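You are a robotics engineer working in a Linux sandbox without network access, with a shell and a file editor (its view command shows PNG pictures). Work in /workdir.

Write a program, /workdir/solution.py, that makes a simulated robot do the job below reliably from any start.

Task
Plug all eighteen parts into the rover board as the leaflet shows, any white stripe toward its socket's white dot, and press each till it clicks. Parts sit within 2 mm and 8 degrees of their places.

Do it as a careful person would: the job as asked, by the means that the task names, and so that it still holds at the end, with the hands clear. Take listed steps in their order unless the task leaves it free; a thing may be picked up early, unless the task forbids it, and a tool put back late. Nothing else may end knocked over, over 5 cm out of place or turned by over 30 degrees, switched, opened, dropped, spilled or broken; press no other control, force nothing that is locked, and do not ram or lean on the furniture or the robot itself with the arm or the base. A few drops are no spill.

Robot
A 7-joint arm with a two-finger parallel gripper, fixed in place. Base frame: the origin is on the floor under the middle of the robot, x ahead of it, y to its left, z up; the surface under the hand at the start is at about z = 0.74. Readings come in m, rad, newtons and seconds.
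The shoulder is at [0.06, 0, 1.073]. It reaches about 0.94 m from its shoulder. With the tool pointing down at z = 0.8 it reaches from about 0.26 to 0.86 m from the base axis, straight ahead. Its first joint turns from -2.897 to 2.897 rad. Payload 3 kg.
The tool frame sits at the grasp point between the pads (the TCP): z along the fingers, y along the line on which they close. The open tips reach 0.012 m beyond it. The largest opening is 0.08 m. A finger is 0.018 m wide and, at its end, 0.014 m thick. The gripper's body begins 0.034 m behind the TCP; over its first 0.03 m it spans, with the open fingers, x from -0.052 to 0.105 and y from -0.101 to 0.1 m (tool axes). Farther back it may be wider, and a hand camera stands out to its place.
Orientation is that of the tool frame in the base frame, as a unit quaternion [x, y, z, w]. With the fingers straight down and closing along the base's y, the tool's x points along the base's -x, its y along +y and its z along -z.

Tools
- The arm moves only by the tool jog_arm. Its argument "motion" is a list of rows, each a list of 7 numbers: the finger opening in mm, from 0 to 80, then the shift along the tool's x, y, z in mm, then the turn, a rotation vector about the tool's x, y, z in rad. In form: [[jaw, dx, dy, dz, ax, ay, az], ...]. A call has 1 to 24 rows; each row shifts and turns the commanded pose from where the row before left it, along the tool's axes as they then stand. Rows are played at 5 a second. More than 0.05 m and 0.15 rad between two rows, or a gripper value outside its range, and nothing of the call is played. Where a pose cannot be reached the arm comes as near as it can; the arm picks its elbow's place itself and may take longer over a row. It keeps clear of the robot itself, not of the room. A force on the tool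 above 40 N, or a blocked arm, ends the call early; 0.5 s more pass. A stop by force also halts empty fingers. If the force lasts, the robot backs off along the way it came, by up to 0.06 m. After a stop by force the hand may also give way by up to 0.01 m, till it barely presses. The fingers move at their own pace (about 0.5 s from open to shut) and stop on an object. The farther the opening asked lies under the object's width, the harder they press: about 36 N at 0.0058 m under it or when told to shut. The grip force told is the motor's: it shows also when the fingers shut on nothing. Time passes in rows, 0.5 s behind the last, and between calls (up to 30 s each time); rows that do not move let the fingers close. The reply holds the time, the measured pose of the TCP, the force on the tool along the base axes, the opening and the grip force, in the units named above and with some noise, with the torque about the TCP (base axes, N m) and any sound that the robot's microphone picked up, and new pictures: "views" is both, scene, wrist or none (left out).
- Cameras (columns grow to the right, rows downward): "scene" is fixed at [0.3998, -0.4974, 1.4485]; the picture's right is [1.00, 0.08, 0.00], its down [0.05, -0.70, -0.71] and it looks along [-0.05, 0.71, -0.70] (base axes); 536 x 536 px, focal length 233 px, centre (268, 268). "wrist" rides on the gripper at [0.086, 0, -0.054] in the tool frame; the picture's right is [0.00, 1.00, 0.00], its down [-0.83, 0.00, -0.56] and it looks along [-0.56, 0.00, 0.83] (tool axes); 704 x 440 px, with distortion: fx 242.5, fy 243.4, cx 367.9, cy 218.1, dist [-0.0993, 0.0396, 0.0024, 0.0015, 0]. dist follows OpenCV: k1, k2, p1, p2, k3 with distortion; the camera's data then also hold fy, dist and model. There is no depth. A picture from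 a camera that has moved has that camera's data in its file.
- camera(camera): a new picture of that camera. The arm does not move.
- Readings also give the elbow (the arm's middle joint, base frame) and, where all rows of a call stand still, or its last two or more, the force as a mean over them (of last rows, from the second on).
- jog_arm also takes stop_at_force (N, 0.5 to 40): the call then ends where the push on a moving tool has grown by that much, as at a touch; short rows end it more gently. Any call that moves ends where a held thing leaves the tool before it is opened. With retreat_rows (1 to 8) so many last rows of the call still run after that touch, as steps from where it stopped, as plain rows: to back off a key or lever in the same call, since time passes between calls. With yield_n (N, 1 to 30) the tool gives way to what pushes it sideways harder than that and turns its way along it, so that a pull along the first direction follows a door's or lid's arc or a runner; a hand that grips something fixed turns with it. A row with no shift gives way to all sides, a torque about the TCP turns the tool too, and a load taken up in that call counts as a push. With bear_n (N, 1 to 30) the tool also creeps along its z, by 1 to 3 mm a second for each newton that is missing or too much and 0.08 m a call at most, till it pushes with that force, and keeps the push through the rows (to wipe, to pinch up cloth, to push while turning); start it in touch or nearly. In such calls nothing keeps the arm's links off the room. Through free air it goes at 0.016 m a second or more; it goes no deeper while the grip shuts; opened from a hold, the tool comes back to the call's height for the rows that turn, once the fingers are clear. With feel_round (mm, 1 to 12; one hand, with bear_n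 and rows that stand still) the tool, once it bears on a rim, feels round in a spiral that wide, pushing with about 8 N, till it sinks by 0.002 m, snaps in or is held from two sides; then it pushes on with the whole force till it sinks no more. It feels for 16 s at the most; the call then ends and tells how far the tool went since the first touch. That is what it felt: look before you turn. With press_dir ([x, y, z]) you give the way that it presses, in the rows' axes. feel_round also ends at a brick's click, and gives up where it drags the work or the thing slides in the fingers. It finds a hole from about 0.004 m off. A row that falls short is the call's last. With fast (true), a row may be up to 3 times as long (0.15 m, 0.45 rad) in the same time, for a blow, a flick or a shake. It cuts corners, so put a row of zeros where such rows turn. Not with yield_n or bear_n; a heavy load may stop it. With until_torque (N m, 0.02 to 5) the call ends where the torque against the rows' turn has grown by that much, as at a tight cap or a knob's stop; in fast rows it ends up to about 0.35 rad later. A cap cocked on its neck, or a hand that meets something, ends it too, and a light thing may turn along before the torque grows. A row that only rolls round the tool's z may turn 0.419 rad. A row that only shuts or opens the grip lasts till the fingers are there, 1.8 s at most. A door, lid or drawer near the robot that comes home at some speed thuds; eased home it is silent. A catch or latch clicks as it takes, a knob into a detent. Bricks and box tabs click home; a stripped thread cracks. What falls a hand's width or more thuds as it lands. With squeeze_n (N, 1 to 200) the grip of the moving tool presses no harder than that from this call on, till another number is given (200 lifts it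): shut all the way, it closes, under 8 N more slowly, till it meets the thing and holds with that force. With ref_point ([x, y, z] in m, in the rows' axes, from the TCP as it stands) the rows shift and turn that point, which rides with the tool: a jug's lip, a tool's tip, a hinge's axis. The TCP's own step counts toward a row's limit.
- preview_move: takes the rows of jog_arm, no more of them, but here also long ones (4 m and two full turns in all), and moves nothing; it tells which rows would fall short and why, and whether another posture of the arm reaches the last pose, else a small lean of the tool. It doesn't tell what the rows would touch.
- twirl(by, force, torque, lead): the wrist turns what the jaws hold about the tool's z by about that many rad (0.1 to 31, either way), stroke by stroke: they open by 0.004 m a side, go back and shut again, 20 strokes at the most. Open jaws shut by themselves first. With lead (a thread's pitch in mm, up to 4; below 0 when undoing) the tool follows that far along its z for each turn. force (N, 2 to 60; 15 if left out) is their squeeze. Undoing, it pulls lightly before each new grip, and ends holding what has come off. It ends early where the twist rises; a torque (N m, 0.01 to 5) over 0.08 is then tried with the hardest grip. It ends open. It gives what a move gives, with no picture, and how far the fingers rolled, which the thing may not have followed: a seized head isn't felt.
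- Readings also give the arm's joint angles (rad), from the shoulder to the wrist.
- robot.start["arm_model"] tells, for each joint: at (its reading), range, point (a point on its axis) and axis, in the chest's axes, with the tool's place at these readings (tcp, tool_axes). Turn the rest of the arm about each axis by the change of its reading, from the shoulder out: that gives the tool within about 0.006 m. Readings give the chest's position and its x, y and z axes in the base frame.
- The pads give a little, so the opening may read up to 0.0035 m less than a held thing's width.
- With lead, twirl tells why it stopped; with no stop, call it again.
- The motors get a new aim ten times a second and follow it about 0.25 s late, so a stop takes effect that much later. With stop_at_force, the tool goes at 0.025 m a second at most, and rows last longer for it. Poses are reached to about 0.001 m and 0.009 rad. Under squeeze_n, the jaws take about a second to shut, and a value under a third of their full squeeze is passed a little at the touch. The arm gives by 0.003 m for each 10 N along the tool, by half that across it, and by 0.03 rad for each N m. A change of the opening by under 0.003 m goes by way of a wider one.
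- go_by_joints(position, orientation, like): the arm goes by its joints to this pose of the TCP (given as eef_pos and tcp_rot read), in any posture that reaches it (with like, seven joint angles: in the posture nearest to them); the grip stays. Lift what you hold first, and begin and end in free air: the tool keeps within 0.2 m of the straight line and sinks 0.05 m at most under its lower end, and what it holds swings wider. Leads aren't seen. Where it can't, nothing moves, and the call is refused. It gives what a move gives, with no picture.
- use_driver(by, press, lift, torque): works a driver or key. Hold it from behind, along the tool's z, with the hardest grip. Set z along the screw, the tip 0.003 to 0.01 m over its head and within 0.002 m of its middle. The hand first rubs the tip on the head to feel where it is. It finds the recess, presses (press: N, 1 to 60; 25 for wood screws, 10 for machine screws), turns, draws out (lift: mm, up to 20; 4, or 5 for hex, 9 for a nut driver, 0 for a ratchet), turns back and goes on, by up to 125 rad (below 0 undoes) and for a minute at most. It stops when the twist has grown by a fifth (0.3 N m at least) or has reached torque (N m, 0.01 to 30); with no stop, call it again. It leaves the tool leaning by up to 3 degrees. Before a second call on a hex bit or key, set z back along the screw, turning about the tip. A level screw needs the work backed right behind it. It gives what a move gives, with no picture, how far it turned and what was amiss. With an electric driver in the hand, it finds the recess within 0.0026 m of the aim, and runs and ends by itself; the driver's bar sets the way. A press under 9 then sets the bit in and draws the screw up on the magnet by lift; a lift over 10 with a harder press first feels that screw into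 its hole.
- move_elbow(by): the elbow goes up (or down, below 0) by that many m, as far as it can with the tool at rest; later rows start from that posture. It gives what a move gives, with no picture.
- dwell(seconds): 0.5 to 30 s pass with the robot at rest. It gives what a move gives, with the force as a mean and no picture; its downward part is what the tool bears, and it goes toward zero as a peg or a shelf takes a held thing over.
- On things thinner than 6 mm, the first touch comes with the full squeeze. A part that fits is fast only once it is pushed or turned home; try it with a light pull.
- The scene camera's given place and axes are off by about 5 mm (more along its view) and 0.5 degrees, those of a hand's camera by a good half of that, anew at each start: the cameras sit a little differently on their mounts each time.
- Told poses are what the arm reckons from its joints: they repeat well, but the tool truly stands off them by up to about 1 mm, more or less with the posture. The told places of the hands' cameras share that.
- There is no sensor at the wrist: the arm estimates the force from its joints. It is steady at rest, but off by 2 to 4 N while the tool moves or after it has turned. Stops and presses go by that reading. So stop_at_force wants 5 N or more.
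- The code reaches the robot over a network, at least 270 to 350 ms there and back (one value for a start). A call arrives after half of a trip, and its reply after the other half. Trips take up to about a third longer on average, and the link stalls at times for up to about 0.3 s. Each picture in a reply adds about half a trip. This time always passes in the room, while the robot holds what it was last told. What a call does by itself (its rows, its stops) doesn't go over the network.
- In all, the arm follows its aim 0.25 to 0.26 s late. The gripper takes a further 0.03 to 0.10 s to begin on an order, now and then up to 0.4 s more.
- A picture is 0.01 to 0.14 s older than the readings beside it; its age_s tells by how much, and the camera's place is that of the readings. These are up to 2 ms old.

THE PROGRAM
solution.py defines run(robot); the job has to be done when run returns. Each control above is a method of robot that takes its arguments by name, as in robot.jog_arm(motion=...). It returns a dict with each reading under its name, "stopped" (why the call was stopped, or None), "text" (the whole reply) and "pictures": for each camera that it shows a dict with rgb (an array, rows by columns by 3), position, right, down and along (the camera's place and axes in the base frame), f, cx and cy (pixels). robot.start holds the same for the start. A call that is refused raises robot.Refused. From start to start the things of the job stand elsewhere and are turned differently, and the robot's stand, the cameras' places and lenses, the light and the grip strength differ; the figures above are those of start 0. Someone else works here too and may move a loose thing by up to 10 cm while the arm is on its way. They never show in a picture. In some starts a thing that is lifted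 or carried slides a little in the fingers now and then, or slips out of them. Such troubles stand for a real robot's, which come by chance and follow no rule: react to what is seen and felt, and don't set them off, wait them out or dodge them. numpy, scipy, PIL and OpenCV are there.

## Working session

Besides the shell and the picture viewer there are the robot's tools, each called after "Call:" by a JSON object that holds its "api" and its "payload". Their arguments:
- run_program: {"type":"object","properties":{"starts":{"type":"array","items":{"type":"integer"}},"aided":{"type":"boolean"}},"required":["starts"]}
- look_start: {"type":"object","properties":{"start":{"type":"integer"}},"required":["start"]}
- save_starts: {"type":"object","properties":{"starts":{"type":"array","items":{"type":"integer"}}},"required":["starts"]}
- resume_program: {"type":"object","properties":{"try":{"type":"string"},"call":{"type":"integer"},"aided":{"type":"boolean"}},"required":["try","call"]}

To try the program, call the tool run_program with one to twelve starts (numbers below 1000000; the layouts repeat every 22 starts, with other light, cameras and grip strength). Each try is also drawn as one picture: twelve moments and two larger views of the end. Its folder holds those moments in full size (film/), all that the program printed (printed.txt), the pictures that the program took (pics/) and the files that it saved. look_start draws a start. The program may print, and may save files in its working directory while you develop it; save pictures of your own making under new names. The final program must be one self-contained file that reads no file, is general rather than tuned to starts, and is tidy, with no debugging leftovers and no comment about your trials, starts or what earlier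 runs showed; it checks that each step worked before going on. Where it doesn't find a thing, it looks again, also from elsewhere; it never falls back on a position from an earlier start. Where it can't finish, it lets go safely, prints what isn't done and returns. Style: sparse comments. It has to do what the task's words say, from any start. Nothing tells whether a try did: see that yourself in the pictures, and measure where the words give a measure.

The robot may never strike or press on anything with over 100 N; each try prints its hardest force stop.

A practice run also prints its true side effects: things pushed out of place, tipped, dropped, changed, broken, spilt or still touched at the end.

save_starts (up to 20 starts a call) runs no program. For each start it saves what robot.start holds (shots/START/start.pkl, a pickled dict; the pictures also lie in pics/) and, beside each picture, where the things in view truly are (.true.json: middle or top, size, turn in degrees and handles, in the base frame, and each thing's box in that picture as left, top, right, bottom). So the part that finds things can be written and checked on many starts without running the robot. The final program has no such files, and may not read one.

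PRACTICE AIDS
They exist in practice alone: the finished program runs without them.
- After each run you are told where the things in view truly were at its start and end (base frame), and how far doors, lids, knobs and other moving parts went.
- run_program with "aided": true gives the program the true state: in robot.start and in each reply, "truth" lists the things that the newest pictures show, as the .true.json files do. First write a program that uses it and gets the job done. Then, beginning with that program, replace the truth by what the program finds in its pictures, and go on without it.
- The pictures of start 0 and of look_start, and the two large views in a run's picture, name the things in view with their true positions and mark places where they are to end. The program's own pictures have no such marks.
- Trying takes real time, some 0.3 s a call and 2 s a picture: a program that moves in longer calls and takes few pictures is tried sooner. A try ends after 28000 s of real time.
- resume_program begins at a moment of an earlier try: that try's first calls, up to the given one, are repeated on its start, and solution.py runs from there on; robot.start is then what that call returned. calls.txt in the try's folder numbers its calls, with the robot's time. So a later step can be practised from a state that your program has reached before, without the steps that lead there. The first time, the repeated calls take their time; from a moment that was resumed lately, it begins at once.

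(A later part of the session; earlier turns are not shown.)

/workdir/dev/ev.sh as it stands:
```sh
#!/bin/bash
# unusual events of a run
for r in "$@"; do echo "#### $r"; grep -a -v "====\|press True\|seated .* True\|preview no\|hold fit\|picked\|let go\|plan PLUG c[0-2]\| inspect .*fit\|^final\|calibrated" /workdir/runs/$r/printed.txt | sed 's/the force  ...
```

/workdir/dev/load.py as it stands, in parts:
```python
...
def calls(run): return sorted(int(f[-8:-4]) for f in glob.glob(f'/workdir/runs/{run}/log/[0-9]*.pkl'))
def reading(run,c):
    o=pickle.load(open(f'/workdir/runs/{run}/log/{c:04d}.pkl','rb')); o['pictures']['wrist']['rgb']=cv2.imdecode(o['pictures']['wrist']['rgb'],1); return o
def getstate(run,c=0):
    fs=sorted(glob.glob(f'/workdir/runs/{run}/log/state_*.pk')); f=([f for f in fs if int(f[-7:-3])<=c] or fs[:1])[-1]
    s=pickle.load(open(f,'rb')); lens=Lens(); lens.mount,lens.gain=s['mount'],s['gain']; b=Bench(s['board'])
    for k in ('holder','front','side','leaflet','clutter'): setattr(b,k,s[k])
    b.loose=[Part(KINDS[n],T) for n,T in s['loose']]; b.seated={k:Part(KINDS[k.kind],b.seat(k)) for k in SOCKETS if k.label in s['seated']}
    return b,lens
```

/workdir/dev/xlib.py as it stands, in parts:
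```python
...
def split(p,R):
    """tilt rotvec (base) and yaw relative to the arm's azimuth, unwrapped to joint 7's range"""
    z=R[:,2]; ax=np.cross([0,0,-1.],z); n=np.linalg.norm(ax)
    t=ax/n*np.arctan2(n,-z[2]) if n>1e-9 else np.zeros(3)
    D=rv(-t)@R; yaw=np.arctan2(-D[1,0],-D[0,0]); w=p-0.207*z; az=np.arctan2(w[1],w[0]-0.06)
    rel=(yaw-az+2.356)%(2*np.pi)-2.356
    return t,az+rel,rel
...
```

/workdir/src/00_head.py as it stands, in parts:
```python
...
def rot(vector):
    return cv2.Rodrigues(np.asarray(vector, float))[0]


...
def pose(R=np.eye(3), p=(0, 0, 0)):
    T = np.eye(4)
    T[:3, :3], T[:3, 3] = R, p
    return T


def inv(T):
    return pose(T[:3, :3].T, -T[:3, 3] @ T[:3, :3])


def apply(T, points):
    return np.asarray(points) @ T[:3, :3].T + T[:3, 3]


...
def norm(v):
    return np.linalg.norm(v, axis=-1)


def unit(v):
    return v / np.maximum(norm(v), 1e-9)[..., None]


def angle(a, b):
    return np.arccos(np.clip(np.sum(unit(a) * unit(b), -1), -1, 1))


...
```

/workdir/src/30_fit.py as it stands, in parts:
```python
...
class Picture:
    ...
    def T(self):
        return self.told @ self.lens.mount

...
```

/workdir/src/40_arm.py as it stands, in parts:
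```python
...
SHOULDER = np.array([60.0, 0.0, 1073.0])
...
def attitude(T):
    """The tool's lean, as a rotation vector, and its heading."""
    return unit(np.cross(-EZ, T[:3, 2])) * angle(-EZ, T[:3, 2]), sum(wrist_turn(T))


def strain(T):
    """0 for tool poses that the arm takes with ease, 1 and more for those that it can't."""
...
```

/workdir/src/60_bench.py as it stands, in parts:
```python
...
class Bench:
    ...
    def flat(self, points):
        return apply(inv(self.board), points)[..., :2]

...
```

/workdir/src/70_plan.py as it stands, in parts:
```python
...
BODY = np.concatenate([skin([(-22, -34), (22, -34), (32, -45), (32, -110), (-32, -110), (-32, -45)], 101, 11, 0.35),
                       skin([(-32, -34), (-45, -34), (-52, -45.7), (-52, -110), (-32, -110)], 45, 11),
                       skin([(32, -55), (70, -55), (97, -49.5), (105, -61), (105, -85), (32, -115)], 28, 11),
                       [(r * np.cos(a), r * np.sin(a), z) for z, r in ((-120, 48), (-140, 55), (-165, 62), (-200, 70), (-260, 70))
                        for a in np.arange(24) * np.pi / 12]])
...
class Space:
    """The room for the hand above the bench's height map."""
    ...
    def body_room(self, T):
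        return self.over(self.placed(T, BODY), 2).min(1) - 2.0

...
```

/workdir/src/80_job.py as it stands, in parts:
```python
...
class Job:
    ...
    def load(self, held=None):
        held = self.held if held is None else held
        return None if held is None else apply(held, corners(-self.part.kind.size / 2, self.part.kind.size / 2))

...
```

```bash
cd /workdir/dev; cat > fk.py <<'E'
from load import *
am=pickle.load(open('/workdir/shots/0/start.pkl','rb'))['arm_model']
def fk(q):
    M=np.eye(4); out=[]
    for j in range(7):
        p=np.array(am['point'][j])*1000; out.append(apply(M,p)+(0,0,1073))
        M=M@pose(p=p)@pose(rot(unit(np.array(am['axis'][j]))*(q[j]-am['at'][j])))@pose(p=-p)
    return out
def tool(r): return pose(Rotation.from_quat(r['tcp_rot']).as_matrix(),np.array(r['eef_pos'])*1000)
E
cat > t_x.py <<'E'
from fk import *
b,l=getstate('025_start9',760)
for c in (758,760,762,764,765,767):
    r=reading('025_start9',c); P=fk(r['joint angles']); T=tool(r)
    print(c,'tcp',b.flat(T[:3,3]).round(),'wrist',b.flat(P[4]).round(),P[4][2].round(),'axis',b.flat(T[:3,3]-207*T[:3,2]).round(),'elbow',b.flat(P[3]).round(),r['joint angles'],strain(T).round(2))
rows=[]
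for run in sorted(glob.glob('/workdir/runs/025_*')):
    run=run.split('/')[-1]; b,l=getstate(run,100)
    for c in calls(run)[::2]:
        r=pickle.load(open(f'/workdir/runs/{run}/log/{c:04d}.pkl','rb')); T=tool(r); P=fk(r['joint angles']); z=T[:3,2]
        a=T[:3,3]-207*z; d=a-SHOULDER; w=a-88*unit(d-(d@z)*z); d=w-SHOULDER; s=norm(d)
        fa=np.arcsin(d[2]/s)-np.arccos(min((47600+s**2)/(785.6*s),1))-0.21; f=np.r_[unit(d[:2])*np.cos(fa),np.sin(fa)]
        w2=a-88*unit(f-(f@z)*z)
        rows.append((angle(f,z),norm(w-P[4]),norm(w2-P[4]),b.flat(P[4])[0],r['joint angles'][5],int(run[9:]),c))
R=np.array(rows)
for lo in np.arange(0,1.6,.2):
    k=(R[:,0]>=lo)&(R[:,0]<lo+.2)
    if k.any(): print(round(lo,1),k.sum(),np.percentile(R[k,1],(50,95,100)).round(),np.percentile(R[k,2],(50,95,100)).round())
print(R[np.argsort(R[:,3])[:8]].round(1))
E
python3 t_x.py
```

```text
758 tcp [-301. -180.] wrist [-230. -214.] 1045.0 axis [-251. -129.] elbow [ -59. -476.] [0.606, 0.625, -0.202, 1.819, 0.628, 0.86, -2.149] 0.0
760 tcp [-321. -216.] wrist [-256. -302.] 968.0 axis [-232. -218.] elbow [ -85. -488.] [0.675, 0.674, -0.103, 1.984, 1.218, 0.375, -1.861] 0.0
762 tcp [-292. -175.] wrist [-220. -205.] 1005.0 axis [-233. -120.] elbow [ -61. -457.] [0.543, 0.703, -0.154, 1.801, 0.705, 0.824, -2.211] 0.0
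764 tcp [-294. -259.] wrist [-266. -400.] 969.0 axis [-240. -319.] elbow [ -99. -546.] [0.927, 0.578, -0.182, 2.19, 1.286, -0.01, -1.021] 0.43
765 tcp [-296. -259.] wrist [-266. -400.] 971.0 axis [-241. -318.] elbow [ -98. -546.] [0.927, 0.572, -0.183, 2.192, 1.278, -0.003, -1.023] 0.42
767 tcp [-284. -250.] wrist [-252. -371.] 983.0 axis [-215. -292.] elbow [ -73. -518.] [0.726, 0.543, -0.045, 2.182, 1.351, 0.068, -1.435] 0.37
0.0 19 [29. 58. 90.] [ 35. 141. 158.]
0.2 142 [21. 58. 92.] [ 22.  99. 172.]
0.4 262 [21. 54. 99.] [ 22.  74. 171.]
0.6 299 [ 21.  43. 101.] [ 21.  46. 175.]
0.8 334 [14. 33. 81.] [ 15.  33. 155.]
1.0 67 [10. 45. 74.] [ 9. 39. 80.]
1.2 12 [20. 54. 55.] [ 9. 16. 18.]
1.4 3 [ 4. 26. 29.] [ 8. 10. 10.]
[[   0.1   89.9  158.  -265.9   -0.     9.   765. ]
 [   0.6   24.6   25.5 -265.4    0.7    9.   756. ]
 [   0.5   37.3    2.7 -263.5    0.5    9.   770. ]
 [   0.9    9.3    9.2 -257.9    1.    11.   268. ]
 [   0.7   18.3   18.5 -239.4    0.7    4.   360. ]
 [   1.     2.9    3.  -237.8    1.    11.   642. ]
 [   0.9   22.    21.8 -236.9    1.     8.   512. ]
 [   0.9   19.9   19.8 -236.6    1.     7.   789. ]]
```

```bash
cd /workdir/dev; cat > t_x.py <<'E'
from fk import *
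b,l=getstate('025_start9',760); sp=Space(b)
for c in (756,757,758,760,762,764,765,767,770):
    r=reading('025_start9',c); T=tool(r); B=b.flat(apply(T,BODY)); k=B[:,0].argmin()
    print(c,B[k].round(),BODY[k].round(),apply(T,BODY)[:,2].min().round()-740,sp.body_room(T[None]).round(),np.degrees(attitude(T)[1]).round(),(inv(b.board)@T)[:3,2],r['mean force'] if 'mean force' in r else r['ft_force'],r['moment'])
for c in (764,765): print(reading('025_start9',c)['text'][:250])
E
python3 t_x.py; sed -n 756,768p ../runs/025_start9/calls.txt | tr '\n' ' '; grep -a "^\[76[4-6]" ../runs/025_start9/printed.txt | cut -c1-330
```

```text
756 [-375. -210.] [ -68.  -18. -260.] 111.0 [91.] 94.0 [ 0.    0.01 -1.  ] [0.3, -1.69, -1.98] [0.33, -0.04, -0.12]
757 [-374. -321.] [-21. 101. -45.] 108.0 [104.] 33.0 [-0.24  0.25 -0.94] [4.53, -0.6, -1.19] [0.09, 0.49, 0.13]
758 [-375. -112.] [ -21. -101.  -45.] 108.0 [99.] 122.0 [-0.24 -0.24 -0.94] [2.54, -0.78, -0.27] [0.0, 0.23, 0.06]
760 [-349. -261.] [-52.  45. -46.] 34.0 [17.] 77.0 [-0.43  0.01 -0.9 ] [2.48, -1.82, -0.25] [0.17, 0.22, 0.04]
762 [-362. -103.] [ -21. -101.  -45.] 62.0 [53.] 120.0 [-0.29 -0.26 -0.92] [2.64, -1.03, -0.71] [0.17, 0.17, 0.02]
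764 [-370. -327.] [-21. 101. -45.] 64.0 [65.] 30.0 [-0.26  0.29 -0.92] [1.8, -0.3, 1.6] [-0.11, 0.48, 0.02]
765 [-370. -328.] [-21. 101. -45.] 66.0 [67.] 31.0 [-0.26  0.28 -0.92] [4.2, 0.6, 0.8] [0.01, 0.58, 0.15]
767 [-339. -335.] [-21. 101. -45.] 64.0 [62.] 45.0 [-0.33  0.2  -0.92] [3.79, 1.36, -1.16] [-0.14, 0.58, 0.09]
770 [-387. -195.] [-52. -45. -46.] 71.0 [60.] 102.0 [-0.23 -0.08 -0.97] [1.7, -1.49, -2.27] [0.19, 0.1, -0.14]
time: 1658.5
eef_pos: [0.5394, 0.3098, 0.7963]
tcp_rot: [-0.256, 0.946, 0.048, 0.192]
ft_force: [1.8, -0.3, 1.6]
moment: [-0.11, 0.48, 0.02]
width: 0.0703
grasp_force: 0.2
joint angles: [0.927, 0.578, -0.182, 2.19, 1.286, -0.01, -1.021]
elbow: [0.216
time: 1660.2
eef_pos: [0.5398, 0.3114, 0.7982]
tcp_rot: [-0.261, 0.945, 0.05, 0.191]
ft_force: [4.2, 0.6, 0.8]
moment: [0.01, 0.58, 0.15]
width: 0.0703
grasp_force: 0.1
joint angles: [0.927, 0.572, -0.183, 2.192, 1.278, -0.003, -1.023]
elbow: [0.216,
756 1626.5 s jog_arm 757 1630.1 s jog_arm 758 1634.1 s jog_arm 759 1642.5 s jog_arm 760 1643.9 s jog_arm 761 1649.7 s jog_arm 762 1651.1 s jog_arm 763 1656.9 s jog_arm 764 1658.5 s jog_arm 765 1660.2 s jog_arm 766 1665.6 s jog_arm 767 1667.4 s jog_arm 768 1668.4 s preview_move [764 1658s r1795]    ! stopped in row 4: the arm was blocked; the commanded pose is [] [-294.3 -259.2   56.3] [ 1.8 -0.3  1.6] [ 0.9  0.6 -0.2  2.2  1.3 -0.  -1. ]
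[765 1660s r1797]    ! stopped in row 4: the arm was blocked; the commanded pose is [] [-296.  -259.2   58.2] [4.2 0.6 0.8] [ 0.9  0.6 -0.2  2.2  1.3 -0.  -1. ]
[766 1665s r1800]    ! stopped in row 23: the force on the tool passed its limit at [] [-318.5 -223.2   69. ] [4.3 1.  0. ] [ 0.8  0.6 -0.1  2.1  1.3  0.1 -1.4]
```

```bash
cd /workdir/dev; W=150 ./ev.sh 025_start4 025_start7 025_start8 025_start11 025_start12 025_start2 025_start17 | grep -v "plan move\|plan PLUG\|survey 1[89]\|end rss\|all eight"; P=../runs/025_start12/printed.txt; awk -F'[[ ]' '($2>=625 && $2<=790)' $P | cut -c1-150 | grep -v "press"
```

```text
#### 025_start4
[131 354s r746]  holder rise 6.0
[132 358s r748]    !  ['out of reach, approached as far as the arm can: row 15 (row 15: joint 2, 7 at its end (1 is at the shoulder); short by 0.002 m
[132 358s r748]  holder rise 6.0
[133 363s r751]    !  ['out of reach, approached as far as the arm can: row 18 (row 18: joint 2, 7 at its end (1 is at the shoulder); short by 0.002 m
[133 363s r751]  holder rise 6.0
[134 365s r753]    !  ['out of reach, approached as far as the arm can: row 10 (row 10: joint 5, 7 at its end (1 is at the shoulder); short by 0.003 m
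[134 365s r753]  holder rise 6.0
[135 369s r755]    !  ['out of reach, approached as far as the arm can: row 12 (row 12: joint 5, 7 at its end (1 is at the shoulder); short by 0.003 m
[135 369s r756]  holder rise 6.0
15 A: it is wedged on the holder
[141 381s r762]  GO BY JOINTS [0.059, 1.424, 1.433, 2.381, -2.595, 1.73, 1.89]
[157 421s r836] survey 16 holder [  -3. -185.    7.] [   5. -294.] [-384. -108.] [ 34.4 130.9] terminal plug [-273. -230.    7.] tilt 90 fit 0.90; rel
[223 604s r934]  press False 7.1/0 6.1/1 4.6/1 3.5/0 2.0/0 0.6/1 -0.4/2 -0.6/4 -0.8/7 -0.9/8 -1.2/10 -1.4/11 -1.5/11 -1.6/11 -1.7/13 -1.9/13 -1.9/15 -
[236 625s r945]  press False 7.3/0 5.7/-2 4.3/-2 3.3/-1 2.0/-1 0.5/-2 -0.9/-1 -2.4/-1 xy [1.5 0.5]
#### 025_start7
[34 125s r601]  plan pinch c19.5 axx slant 64 pick 26 goal 26 lv0 hold 0.26 -> [ 233. -182.   10.] tilt 90 
[93 290s r728]  holder rise 6.0
[95 300s r735]  holder rise 10.0
[96 305s r738]    !  ['out of reach, approached as far as the arm can: row 18 (row 18: joint 2, 7 at its end (1 is at the shoulder); short by 0.002 m 
[96 305s r738]  holder rise 10.0
[97 310s r742]    !  ['out of reach, approached as far as the arm can: row 22 (row 22: joint 2, 7 at its end (1 is at the shoulder); short by 0.002 m 
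[97 310s r742]  holder rise 10.0
[98 316s r745]    !  ['out of reach, approached as far as the arm can: row 22 (row 22: joint 2, 7 at its end (1 is at the shoulder); short by 0.003 m 
[98 316s r745]  holder rise 10.0
7.5 A: it is wedged on the holder
[104 328s r751]  GO BY JOINTS [0.096, 1.358, 1.403, 2.227, -2.548, 1.576, 1.881]
[185 536s r911]  seated 10 A False 1 [-0.3  1.1  1.5 -8.4  0.  -0.5] truth d[ 1.4  1.3 -0.1] tilt 1
[333 851s r1126]  seated MOTOR 3 False 1 [ 0.2 -0.5  1.9  8.1 -0.  -0.3] truth d[ 0.9 -0.2  0.3] tilt 2
[626 1535s r1668]  seated K1 False 1 [ 1.3  0.5  2.2  0.3  4.8 -0.9] truth d[0.3 0.6 0.4] tilt 0
[712 1754s r1837]  seated K2 False 1 [ 1.7  0.5  2.1  1.  -2.4 -0.7] truth d[0.7 1.1 0.4] tilt 1
#### 025_start8
[169 419s r789]  plan pinch c13.3 axx slant 25 pick 26c goal 25c lv1 hold 1.00 -> [-259.  -89.   10.] tilt 0 
[370 840s r1057]  seated DRIVE 2 False 1 [-0.3  0.5  0.8  0.6  0.8 -1.5] truth d[ 0.7 -0.4  0.9] tilt 0
#### 025_start11
[61 216s r662]  DOUBT
[174 459s r824]  press False 7.0/0 6.2/2 6.0/4 5.9/6 0.7/2 0.2/1 -0.2/3 -0.4/7 -0.5/8 -0.3/10 -0.3/10 -0.4/11 -0.4/12 -0.4/14 -0.5/15 -0.5/15 -0.5/16 
[271 656s r957]  plan pinch c13.0 axy slant 26 pick 26c goal 26c lv1 hold 1.00 -> [-235.  -74.   10.] tilt 0 
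#### 025_start12
[159 397s r758]  press False 7.5/0 6.6/-0 4.8/0 4.1/0 2.6/1 0.9/-1 -0.2/-1 -0.7/1 -0.8/4 -0.9/6 -1.0/7 -1.0/9 -1.1/11 -1.1/10 -1.1/12 -1.2/13 -1.3/16 
[186 439s r785]  press False 7.7/0 6.4/0 4.8/0 3.6/0 1.9/-0 0.4/-0 -0.7/0 -1.1/2 -1.2/6 -1.2/7 -1.3/8 -1.4/10 -1.4/11 -1.5/13 -1.5/13 -1.5/14 -1.6/16 
[431 962s r1188]  seated DRIVE 2 False 1 [ 1.7  0.5  2.1 -0.9 -2.5  0.3] truth d[-1.2  0.5 -0.1] tilt 0
[665 1507s r1611]  press False 7.4/0 7.0/1 6.1/2 5.3/5 5.0/8 5.0/8 4.9/11 4.8/13 4.8/13 4.5/14 3.6/14 3.6/14 3.5/16 3.4/18 3.5/7 3.7/4 4.0/2 xy [ 0.3 
[685 1541s r1639]  press False 7.9/0 6.2/1 6.1/3 6.0/6 5.9/7 5.9/10 5.8/11 5.8/12 5.8/12 5.8/14 5.7/16 6.0/18 6.0/7 6.1/4 6.1/2 xy [2.2 0.3]
[706 1577s r1668]  press False 7.6/0 6.7/1 6.3/4 6.0/6 5.8/8 5.8/10 5.7/12 5.7/13 5.7/13 5.6/16 5.6/16 5.6/18 5.9/8 6.0/4 6.2/3 6.4/1 xy [-1.1  0.4]
[728 1611s r1696]  press False 7.1/0 6.4/0 6.1/2 5.6/7 5.6/9 5.6/11 5.5/11 5.4/13 5.4/15 5.3/17 5.3/16 5.1/18 5.6/8 5.7/4 5.7/3 5.6/3 5.9/1 xy [-0.3 -
[747 1642s r1719]  press False 7.0/0 6.6/1 6.3/4 6.2/6 6.1/8 5.9/10 5.7/12 5.7/12 5.6/15 5.5/17 5.5/17 5.5/18 1.4/7 2.9/-0 xy [-1.8 -3.3]
[770 1678s r1747]  press False 7.7/0 7.3/1 5.9/2 5.8/5 5.4/8 5.4/8 5.3/10 5.2/12 5.0/14 4.9/14 4.8/15 4.0/16 3.9/17 3.8/18 3.8/8 3.9/5 4.0/3 4.2/0 xy 
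[791 1711s r1773]  press False 7.4/0 6.6/1 6.3/4 6.2/6 6.1/7 6.0/9 6.0/11 6.0/11 5.9/13 5.9/14 5.8/16 6.0/18 6.0/8 6.2/5 6.3/3 6.4/2 xy [-0.2 -0.1]
BUZZER: it does not go in
[795 1716s r1778]  PUT AWAY
[864 1904s r1943]  holder rise 10.0
[865 1907s r1945]    !  ['out of reach, approached as far as the arm can: row 6 (row 6: joint 6 at its end (1 is at the shoulder); short by 0.002 m an
[865 1907s r1945]  holder rise 10.0
[866 1908s r1946]    !  ["out of reach, approached as far as the arm can: row 2 (row 2: the arm would meet the robot's body; short by 0.003 m and 0.07
[866 1908s r1947]  holder rise 10.0
[867 1911s r1949]    !  ['out of reach, approached as far as the arm can: row 6 (row 6: joint 6 at its end (1 is at the shoulder); short by 0.003 m an
[867 1911s r1949]  holder rise 10.0
[868 1912s r1950]    !  ["out of reach, approached as far as the arm can: row 1 (row 1: the arm would meet the robot's body; short by 0.002 m and 0.07
[868 1912s r1950]  holder rise 10.0
[869 1913s r1951]    !  ["out of reach, approached as far as the arm can: row 1 (row 1: the arm would meet the robot's body; short by 0.002 m and 0.07
BUZZER: it is wedged on the holder
[874 1923s r1956]  GO BY JOINTS [2.307, 0.71, -1.031, 2.525, 0.059, -0.513, 0.778]
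[890 1962s r2047] survey 5 holder [  -3. -185.    7.] [   5. -294.] [-384. -120.] [ 18.  124.8] buzzer [-224. -260.   10.] tilt 115 fit 0.90 MISSING C
[902 2025s r2078]    ! row 3: the held thing left the tool; the commande ['stopped in row 3: the held thing left the tool; the commanded pose is now t
BUZZER: the fingers did not close on it properly
#### 025_start2
[315 688s r1002]  plan pinch c12.8 axy slant 25 pick 26c goal 25c lv1 hold 1.00 -> [-256. -104.   12.] tilt 0 
[637 1410s r1546]  seated GYRO False 1 [ 1.7  0.2  1.8  0.3 -0.8 -1.4] truth d[-0.7  0.5  0.1] tilt 1
#### 025_start17
[420 995s r1200]  seated DRIVE 2 False 1 [ 2.  -0.2  1.3  1.5  1.8  0.3] truth d[ 1.   0.8 -0.1] tilt 1
[603 1407s r1501]  seated K2 False 1 [ 1.6  0.   1.9  0.8  0.9 -0.4] truth d[1.2 1.1 0.4] tilt 0
MCU: the fingers did not close on it properly
[804 1897s r1876]  seated GYRO False 1 [ 1.7  0.2  2.  -0.7 -0.1 -0.3] truth d[0.1 1.  0.1] tilt 1
[882 2080s r1999]  seated 7.5 A False 3 [-0.2 -0.   0.1  7.9  2.   1.5] truth d[ 1.4  0.9 -0.1] tilt 4
[634 1455s r1572]  inspect [-194.  -86.    8.] buzzer [-194.  -86.    9.] tilt 3 fit 0.99 truth d[-1.4  0.9  0.3] tilt 0 5
[635 1455s r1573]  plan PLUG c0.0 axy slant 0 pick 3 goal 0 lv1 hold 0.75 -> [105. -50.  33.] tilt 0 
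[644 1473s r1585]  picked w 13.8/15.5
[645 1477s r1590]  hold fit [-0.   0.3 -0.6  0.1  0.1 -0. ] w 13.8 truth d[-1.5  0.7  0.3] tilt 0
[667 1514s r1618]  hold fit [-0.  -0.3 -1.1  0.   0.1 -0. ] w 13.8 truth d[-0.3  0.9 -0.3] tilt 1
[687 1547s r1646]  hold fit [ 0.  -0.3 -0.8 -0.   7.5 -0. ] w 13.8 truth d[ 0.8  0.7 -1.5] tilt 0
[708 1581s r1672]  hold fit [ 0.  -0.1  0.5  0.  -0.1 -0. ] w 13.8 truth d[ 0.9  0.6 -1. ] tilt 8
[730 1615s r1700]  hold fit [ 0.1  0.2 -0.   0.  -0.1 -0. ] w 13.8 truth d[ 0.6  0.3 -0.5] tilt 8
[749 1646s r1723]  hold fit [ 0.   0.  -0.3  0.  -0.  -0. ] w 13.8 truth d[ 1.6  0.  -0.3] tilt 8
[772 1682s r1751]  hold fit [ 0.  -0.1  0.1  0.  -0.  -0. ] w 13.8 truth d[ 1.1  0.5 -0.8] tilt 8
```

```bash
cd /workdir/dev; s(){ awk -F'[[ ]' "(\$2>=$2 && \$2<=$3)" ../runs/025_start$1/printed.txt | cut -c1-${4:-175} | sed 's/ [0-9]*s r[0-9]*\]/]/'; echo; }; s 4 115 131; s 4 157 260 ; s 7 80 93; s 11 150 200; s 12 135 210; s 12 850 864;  s 12 890 905
```

```text
[115]  let go 24.6/-0 22.4/1 21.5/0 20.3/3 20.3/3
[121]  inspect [-214. -239.   10.] blue fuse [-213. -239.    9.] tilt 91 fit 0.96 truth d[-0.3  1.3  0.7] tilt 90 16
[122]  plan PLUG c4.7 axx slant 30 pick 61c goal 30 lv1 hold 0.26 -> [85. 34. 33.] tilt 0 
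[131]  holder rise 6.0

[157] survey 16 holder [  -3. -185.    7.] [   5. -294.] [-384. -108.] [ 34.4 130.9] terminal plug [-273. -230.    7.] tilt 90 fit 0.90; relay [ 112. -135.   15.] ti
[161]  inspect [-208. -250.   10.] blue fuse [-207. -251.    6.] tilt 111 fit 1.02 truth d[-0.6  1.  -0.1] tilt 113 16
[162]  plan move c8.0 axx slant 80 pick 31c goal 10c lv1 hold 0.47 -> [ 185. -143.   10.] tilt 90 
[171]  picked w 17.8/18.4
[173]  hold fit [ 0.   0.2 -0.  -0.   0.  -0. ] w 17.8 truth d[-1.2  0.2 -0.2] tilt 91
[179]  let go 26.5/-1 23.6/2 22.3/-1 22.6/-0 21.8/4
[185]  inspect [ 185. -142.   10.] blue fuse [ 185. -143.   10.] tilt 92 fit 1.02 truth d[-0.4  1.6  0.2] tilt 90 16
[186]  plan PLUG c5.0 axx slant 35 pick 57 goal 35c lv1 hold 0.18 -> [85. 34. 33.] tilt 0 
[197]  picked w 17.8/18.4
[199]  hold fit [ 0.1  0.3  2.8 -0.2  0.   0.1] w 17.8 truth d[-0.  -1.9  1.2] tilt 4
[223]  press False 7.1/0 6.1/1 4.6/1 3.5/0 2.0/0 0.6/1 -0.4/2 -0.6/4 -0.8/7 -0.9/8 -1.2/10 -1.4/11 -1.5/11 -1.6/11 -1.7/13 -1.9/13 -1.9/15 -2.1/18 -1.8/9 -1.6/6 -1.5
[225]  hold fit [ 0.1 -0.6 -0.   0.   0.1 -0. ] w 17.8 truth d[-0.9 -1.8  0.9] tilt 2
[236]  press False 7.3/0 5.7/-2 4.3/-2 3.3/-1 2.0/-1 0.5/-2 -0.9/-1 -2.4/-1 xy [1.5 0.5]
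[238]  hold fit [ 0.1 -0.2 -0.3  0.   0.1  0. ] w 17.8 truth d[-0.6 -2.1  0.9] tilt 1
[254]  press True 7.6/0 6.2/-0 4.8/0 4.3/1 3.7/3 3.0/4 2.6/5 2.1/6 1.6/9 -0.8/8* -0.8/4 -0.8/3 -0.8/0 xy [-0.2  0.2]
[256]  seated 15 A True 1 [ 0.2 -1.6 -0.1  5.1  0.2 -0.1] truth d[-1.2  1.5  0. ] tilt 4
[256] ==== MOTOR 1
[259]  inspect [ 339. -107.   10.] terminal plug [ 338. -106.   10.] tilt 0 fit 0.86 truth d[-0.5  0.7 -0.4] tilt 0 15
[260]  plan PLUG c0.0 axy slant 0 pick 0 goal 0 lv1 hold 0.75 -> [-105.   51.   34.] tilt 0 

[83]  inspect [-199. -236.    9.] brown fuse [-200. -237.    9.] tilt 88 fit 0.93 truth d[ 0.5 -0.1  0.5] tilt 90 18
[84]  plan PLUG c3.8 axx slant 30 pick 58c goal 30 lv1 hold 0.33 -> [65. 61. 33.] tilt 0 
[93]  holder rise 6.0

[174]  press False 7.0/0 6.2/2 6.0/4 5.9/6 0.7/2 0.2/1 -0.2/3 -0.4/7 -0.5/8 -0.3/10 -0.3/10 -0.4/11 -0.4/12 -0.4/14 -0.5/15 -0.5/15 -0.5/16 -0.6/18 -0.4/10 -0.3/7 -0
[176]  hold fit [-0.1  0.3 -0.   0.1 -0.1 -0.1] w 18.4 truth d[-1.3  5.1 -0.5] tilt 2
[195]  press True 7.6/0 6.3/2 5.5/3 5.1/5 4.9/6 3.7/7 3.7/8 3.7/8 3.2/9 3.2/10 2.8/11 0.2/9* 0.2/5 0.2/3 0.2/3 0.2/2 xy [ 0.2 -0.2]
[197]  seated 15 A True 1 [-0.1 -0.8  0.3 -2.  -1.   0. ] truth d[-1.6  1.9 -0.1] tilt 3
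[197] ==== MOTOR 1

[159]  press False 7.5/0 6.6/-0 4.8/0 4.1/0 2.6/1 0.9/-1 -0.2/-1 -0.7/1 -0.8/4 -0.9/6 -1.0/7 -1.0/9 -1.1/11 -1.1/10 -1.1/12 -1.2/13 -1.3/16 -1.3/16 -1.3/17 -1.4/18 -
[161]  hold fit [ 0.1 -0.1  0.   0.1  0.  -0. ] w 17.9 
[186]  press False 7.7/0 6.4/0 4.8/0 3.6/0 1.9/-0 0.4/-0 -0.7/0 -1.1/2 -1.2/6 -1.2/7 -1.3/8 -1.4/10 -1.4/11 -1.5/13 -1.5/13 -1.5/14 -1.6/16 -1.6/18 -1.4/9 -1.1/6 -0.
[188]  hold fit [ 0.1 -0.2 -0.4  0.1  0.  -0.1] w 17.9 
[205]  press True 7.8/0 6.2/-0 5.0/1 4.7/3 4.3/5 3.5/6 3.2/7 2.8/8 2.5/9 2.2/10 -0.4/8* -0.4/4 -0.4/3 -0.4/1 xy [0.2 0.4]
[207]  seated 15 A True 1 [ 0.  -0.7  0.2 -2.6  1.2  1. ] 
[207] ==== MOTOR 1
[210]  inspect [252.  38.  10.] terminal plug [252.  38.  10.] tilt 0 fit 0.94 truth d[-1.4  0.4 -0.2] tilt 0 15

[853]  inspect [-229. -239.   15.] buzzer [-228. -240.   15.] tilt 94 fit 0.81 truth d[-0.6 -0.   0.2] tilt 94 5
[854]  plan PLUG c4.9 axx slant 40 pick 54c goal 40 lv1 hold 0.41 -> [105. -50.  33.] tilt 0 
[864]  holder rise 10.0

[890] survey 5 holder [  -3. -185.    7.] [   5. -294.] [-384. -120.] [ 18.  124.8] buzzer [-224. -260.   10.] tilt 115 fit 0.90 MISSING Counter()
[893]  inspect [-224. -260.   10.] buzzer [-224. -260.   11.] tilt 113 fit 0.91 truth d[-1.4  0.2 -0.7] tilt 114 5
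[894]  plan move c9.0 axy slant 115 pick 6 goal 25c lv1 hold 0.52 -> [-169. -239.   15.] tilt 90 levelled
[902]    ! stopped in row 3: the held thing left the tool; the commande ['stopped in row 3: the held thing left the tool; the commanded pose is now the measured on
[903]  let go 20.0/-0 20.2/-0 20.5/0 26.8/8 26.8/1
```

```bash
cd /workdir/dev; cat > t_hold.py <<'E'
from fk import *
import re
num=lambda s:np.array(re.findall(r'-?\d+\.?\d*',s),float)
rows=[]
for run in sorted(glob.glob('/workdir/runs/025_*')+glob.glob('/workdir/runs/018_*')):
    run=run.split('/')[-1]; txt=open(f'/workdir/runs/{run}/printed.txt',errors='ignore').read()
    try: b,l=getstate(run,100)
    except Exception: continue
    ds=np.array([num(m) for m in re.findall(r'seated .* True 1 .* truth d(\[.*?\])',txt)]); off=np.median(ds,0)*(1,1,0)
    plan=None
    for line in txt.split('\n'):
        if ' inspect ' in line and 'fit' in line: kind=re.search(r'\] (\D+) \[',line[line.index('inspect'):])[1]
        if ' plan ' in line: plan=line
        if 'hold fit' in line and plan:
            m=re.search(r'\[(\d+) .*hold fit (\[.*?\]).*truth d(\[.*?\]) tilt (\d+)',line); p=re.search(r'plan (\w+) .*ax(.) slant (\d+) pick (\d+)(c?) goal (\d+)(c?) lv\d hold (\S+)',plan); plan=None
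            if not m: continue
            T=tool(reading(run,int(m[1]))); f=num(m[2]); e=(b.board[:3,:3]@(num(m[3])-off))@T[:3,:3]
            rows.append((run[:3]+run[9:],int(m[1]),kind,p[2],int(p[4])*(-1 if p[5] else 1),int(p[6])*(-1 if p[7] else 1),float(p[8]),f[2],f[4],*(f[:3]+e)))
up=np.array([r[7:] for r in rows if abs(r[4])<15 and abs(r[5])<15]); print('upright',len(up),up.mean(0),up.std(0),np.corrcoef(up.T)[0])
for r in sorted(rows,key=lambda r:r[4]):
    if abs(r[4])>40: print('%s %4d %-14s %s pick %3d goal %3d h%.2f fit z %4.1f rot %5.1f | true x %4.1f y %4.1f z %4.1f'%r)
E
python3 t_hold.py
```

```text
upright 171 [-0.27  0.27 -0.    0.36 -0.1 ] [0.79 1.89 1.01 0.68 0.55] [ 1.   -0.18  0.71  0.17  0.34]
02511   78 brown fuse     x pick -60 goal  30 h0.36 fit z -1.2 rot   0.1 | true x -0.5 y  0.3 z  0.6
0257  669 relay          x pick -45 goal  45 h0.48 fit z  0.7 rot   0.0 | true x  0.7 y -1.3 z -0.2
0257  547 motor driver   x pick -41 goal  50 h0.25 fit z  0.2 rot   0.4 | true x  0.7 y -1.1 z  0.1
0254  533 motor driver   y pick  44 goal -40 h0.46 fit z -0.3 rot   0.1 | true x  1.4 y -0.0 z -0.4
02510  722 buzzer         y pick  47 goal -45 h0.43 fit z  0.8 rot  -0.1 | true x -0.5 y  0.4 z -0.5
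02510  900 gyro           y pick  48 goal -35 h0.62 fit z -0.2 rot  -0.0 | true x -0.5 y  1.2 z -0.2
02512  949 buzzer         y pick  48 goal -45 h0.61 fit z  0.0 rot  -0.0 | true x  0.9 y  0.9 z -1.6
0254  399 terminal plug  x pick  49 goal -40 h0.56 fit z  2.6 rot  11.3 | true x  1.6 y  0.7 z -0.3
02512  513 motor driver   x pick  52 goal -40 h0.45 fit z -0.4 rot  -0.0 | true x  1.0 y  1.0 z -1.5
0257  733 buzzer         x pick  52 goal -40 h0.61 fit z  0.4 rot   0.0 | true x  1.1 y  0.7 z -0.1
02517  675 buzzer         x pick  53 goal -40 h0.55 fit z -0.2 rot   0.0 | true x  0.7 y -0.6 z -1.3
02517  650 buzzer         x pick  54 goal -35 h0.36 fit z  1.8 rot  -0.0 | true x  1.7 y  1.8 z  1.2
0259  651 relay          y pick  55 goal -35 h0.60 fit z  0.8 rot   0.1 | true x  1.0 y  1.2 z  0.8
02517  475 motor driver   x pick  56 goal -35 h0.49 fit z  1.5 rot  -0.0 | true x  0.6 y  1.5 z  1.2
0256  111 brown fuse     x pick  56 goal -35 h0.14 fit z  0.4 rot  -0.0 | true x -0.0 y  0.3 z  0.6
0254  199 blue fuse      x pick  57 goal -35 h0.18 fit z  2.8 rot   0.0 | true x  2.0 y -0.2 z -0.0
02517  279 terminal plug  x pick  58 goal -30 h0.60 fit z  2.4 rot  -0.0 | true x  1.4 y -0.2 z  1.4
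```

```bash
cd /workdir/dev; cat > t_hold2.py <<'E'
from fk import *
import re
num=lambda s:np.array(re.findall(r'-?\d+\.?\d*',s),float)
rows=[];peak=[]
for run in sorted(glob.glob('/workdir/runs/025_*')+glob.glob('/workdir/runs/018_*')):
    txt=open(run+'/printed.txt',errors='ignore').read(); plan=f=None
    for line in txt.split('\n'):
        if ' inspect ' in line and 'fit' in line: kind=re.search(r'\] (\D+) \[',line[line.index('inspect'):])[1]
        if ' plan ' in line: p=re.search(r'plan (\w+) .*ax(.) slant (\d+) pick (\d+)(c?) goal (\d+)(c?) lv\d hold (\S+)',line); plan=1
        if 'hold fit' in line: f=num(re.search(r'hold fit (\[.*?\])',line)[1])
        if ' press ' in line:
            if 'True' in line:
                st=re.findall(r'(-?\d+\.\d)/(-?\d+)(\*?)',line); k=[i for i,s in enumerate(st) if s[2]][0]; peak.append(max(float(s[1]) for s in st[:k+1]))
                if plan and int(p[4])<12 and int(p[6])<12: rows.append((kind,f[2],f[1],*num(line.split('xy')[1]),float(st[k-1][0]),next((float(s[0]) for s in st if float(s[1])>=5),9)))
            plan=None
R=np.array([r[1:] for r in rows]); print(len(R),R.mean(0),R.std(0)); print(np.corrcoef(R.T)[:2])
for j in (2,4,5): print(np.polyfit(R[:,0],R[:,j],1))
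for k in sorted({r[0] for r in rows}):
    S=np.array([r[1:] for r in rows if r[0]==k]); print(k,len(S),S.mean(0),S.std(0),np.polyfit(S[:,0],S[:,2],1)[0].round(2))
print(np.percentile(peak,(50,90,97,100)))
E
python3 t_hold2.py; sed -n '/^def refine/,/^def /p' ../src/30_fit.py; sed -n '/^def polish/,/^def \|^class /p' ../src/35_recognise.py
```

```text
def refine(pairs, T, prior, spread, rounds=8, settled=0.03, axes=np.eye(3)):
    """Fit one pose to (shape, crop) pairs; returns it and its information matrix. The prior's spread is along `axes`."""
    hold = np.kron(np.eye(2), axes) / spread
    hold = hold @ hold.T
    reach = max(shape.radius for shape, _ in pairs)
    lever = np.r_[1, 1, 1, reach, reach, reach]
    for _ in range(rounds):
        H, g = (0.1 * sum(terms) for terms in zip(*(Match(s, T, c).normal_equations() for s, c in pairs)))
        g = g + hold @ untwist(inv(T) @ prior)
        step = 1.3 * np.linalg.solve(H + hold + np.diag(0.3 * lever ** 2), g)
        step /= np.maximum(1, 1 + 0.3 * np.diag(hold) / np.diag(H + hold))
        size = np.abs(step * lever).max()
        T = T @ twist(step * min(1, 2.5 * pairs[0][1].step / max(size, 1e-9)))
        if size < settled:
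            break
    return T, H
def polish(kind, pictures, T, steps=(0.7, 0.4), spread=(3, 3, 3, 0.3, 0.3, 0.3)):
    prior = T
    for step in steps:
        T, _ = refine([(kind.shape, Crop(q, T[:3, 3], kind.shape.radius + 5, step)) for q in pictures], T, prior, spread, 8, step / 8)
    return T


def settled(T):Traceback (most recent call last):
  File "/workdir/dev/t_hold2.py", line 10, in <module>
    if 'hold fit' in line: f=num(re.search(r'hold fit (\[.*?\])',line)[1])
                                 ~~~~~~~~~~~~~~~~~~~~~~~~~~~~~~~~~~~~~^^^
TypeError: 'NoneType' object is not subscriptable
```

```bash
cd /workdir/dev; sed -i "s/if 'hold fit' in line: f=/if 'hold fit [' in line and line.count(']')>1: f=/" t_hold2.py; python3 t_hold2.py
```

```text
Traceback (most recent call last):
  File "/workdir/dev/t_hold2.py", line 14, in <module>
    if plan and int(p[4])<12 and int(p[6])<12: rows.append((kind,f[2],f[1],*num(line.split('xy')[1]),float(st[k-1][0]),next((float(s[0]) for s in st if float(s[1])>=5),9)))
                                                                 ~^^^
TypeError: 'NoneType' object is not subscriptable
```

```bash
cd /workdir/dev; sed -i "s/if plan and int/if plan and f is not None and int/; s/plan=f=None/plan=f=None; kind=''/" t_hold2.py; python3 t_hold2.py; grep -a -m2 "hold fit" ../runs/018_start0/printed.txt
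```

```text
159 [-0.32  0.13  0.14 -0.12  2.85  4.97] [0.75 0.44 0.6  0.37 0.81 0.77]
[[ 1.   -0.03 -0.73 -0.2  -0.66 -0.74]
 [-0.03  1.    0.13 -0.05  0.06  0.09]]
[-0.58 -0.04]
[-0.71  2.62]
[-0.76  4.73]
blue fuse 5 [-0.52 -0.34  0.02 -0.08  2.72  4.74] [0.9  0.22 0.59 0.2  0.54 0.62] -0.61
brown fuse 7 [-0.61  0.09  0.11 -0.17  2.93  5.  ] [0.6  0.54 0.41 0.14 0.95 0.4 ] -0.44
buzzer 5 [-0.34  0.12  0.12 -0.54  2.46  4.22] [0.51 0.25 0.54 0.41 0.66 0.42] -0.87
controller 10 [-0.49  0.26  0.06  0.12  3.03  5.03] [0.24 0.41 0.22 0.48 0.41 0.38] -0.18
gyro 10 [ 0.26  0.33 -0.03 -0.27  2.38  4.53] [0.67 0.4  0.41 0.32 0.88 0.64] -0.54
motor driver 39 [-0.29  0.1   0.01 -0.3   2.66  4.77] [0.76 0.39 0.63 0.45 0.82 0.74] -0.61
radio 10 [-0.14  0.3   0.12 -0.07  2.81  4.89] [0.44 0.32 0.32 0.18 0.85 0.48] -0.4
red fuse 9 [-0.77 -0.14  0.31 -0.02  3.1   5.22] [0.88 0.58 0.52 0.21 0.88 1.23] -0.52
regulator 10 [-0.27  0.4   0.58 -0.1   3.08  5.36] [0.86 0.45 0.57 0.17 0.67 0.83] -0.51
relay 18 [-0.39  0.18  0.24  0.08  2.85  5.13] [0.79 0.24 0.73 0.43 0.94 0.83] -0.79
terminal plug 36 [-0.28  0.08  0.18 -0.04  3.06  5.18] [0.75 0.49 0.66 0.21 0.67 0.68] -0.65
[10. 12. 12. 15.]
[44 151s r549]  hold fit 0.68 [ 0.  -0.9 -0.5  0.5  2.4  0.4] w 18.2 truth d[-0.5  1.1 -0.2] tilt 1
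[77 224s r619]  hold fit 0.76 [ 0.   0.6 -0.  -0.5  2.4 -0.5] w 18.2 truth d[-0.5 -0.3  0.3] tilt 1
```

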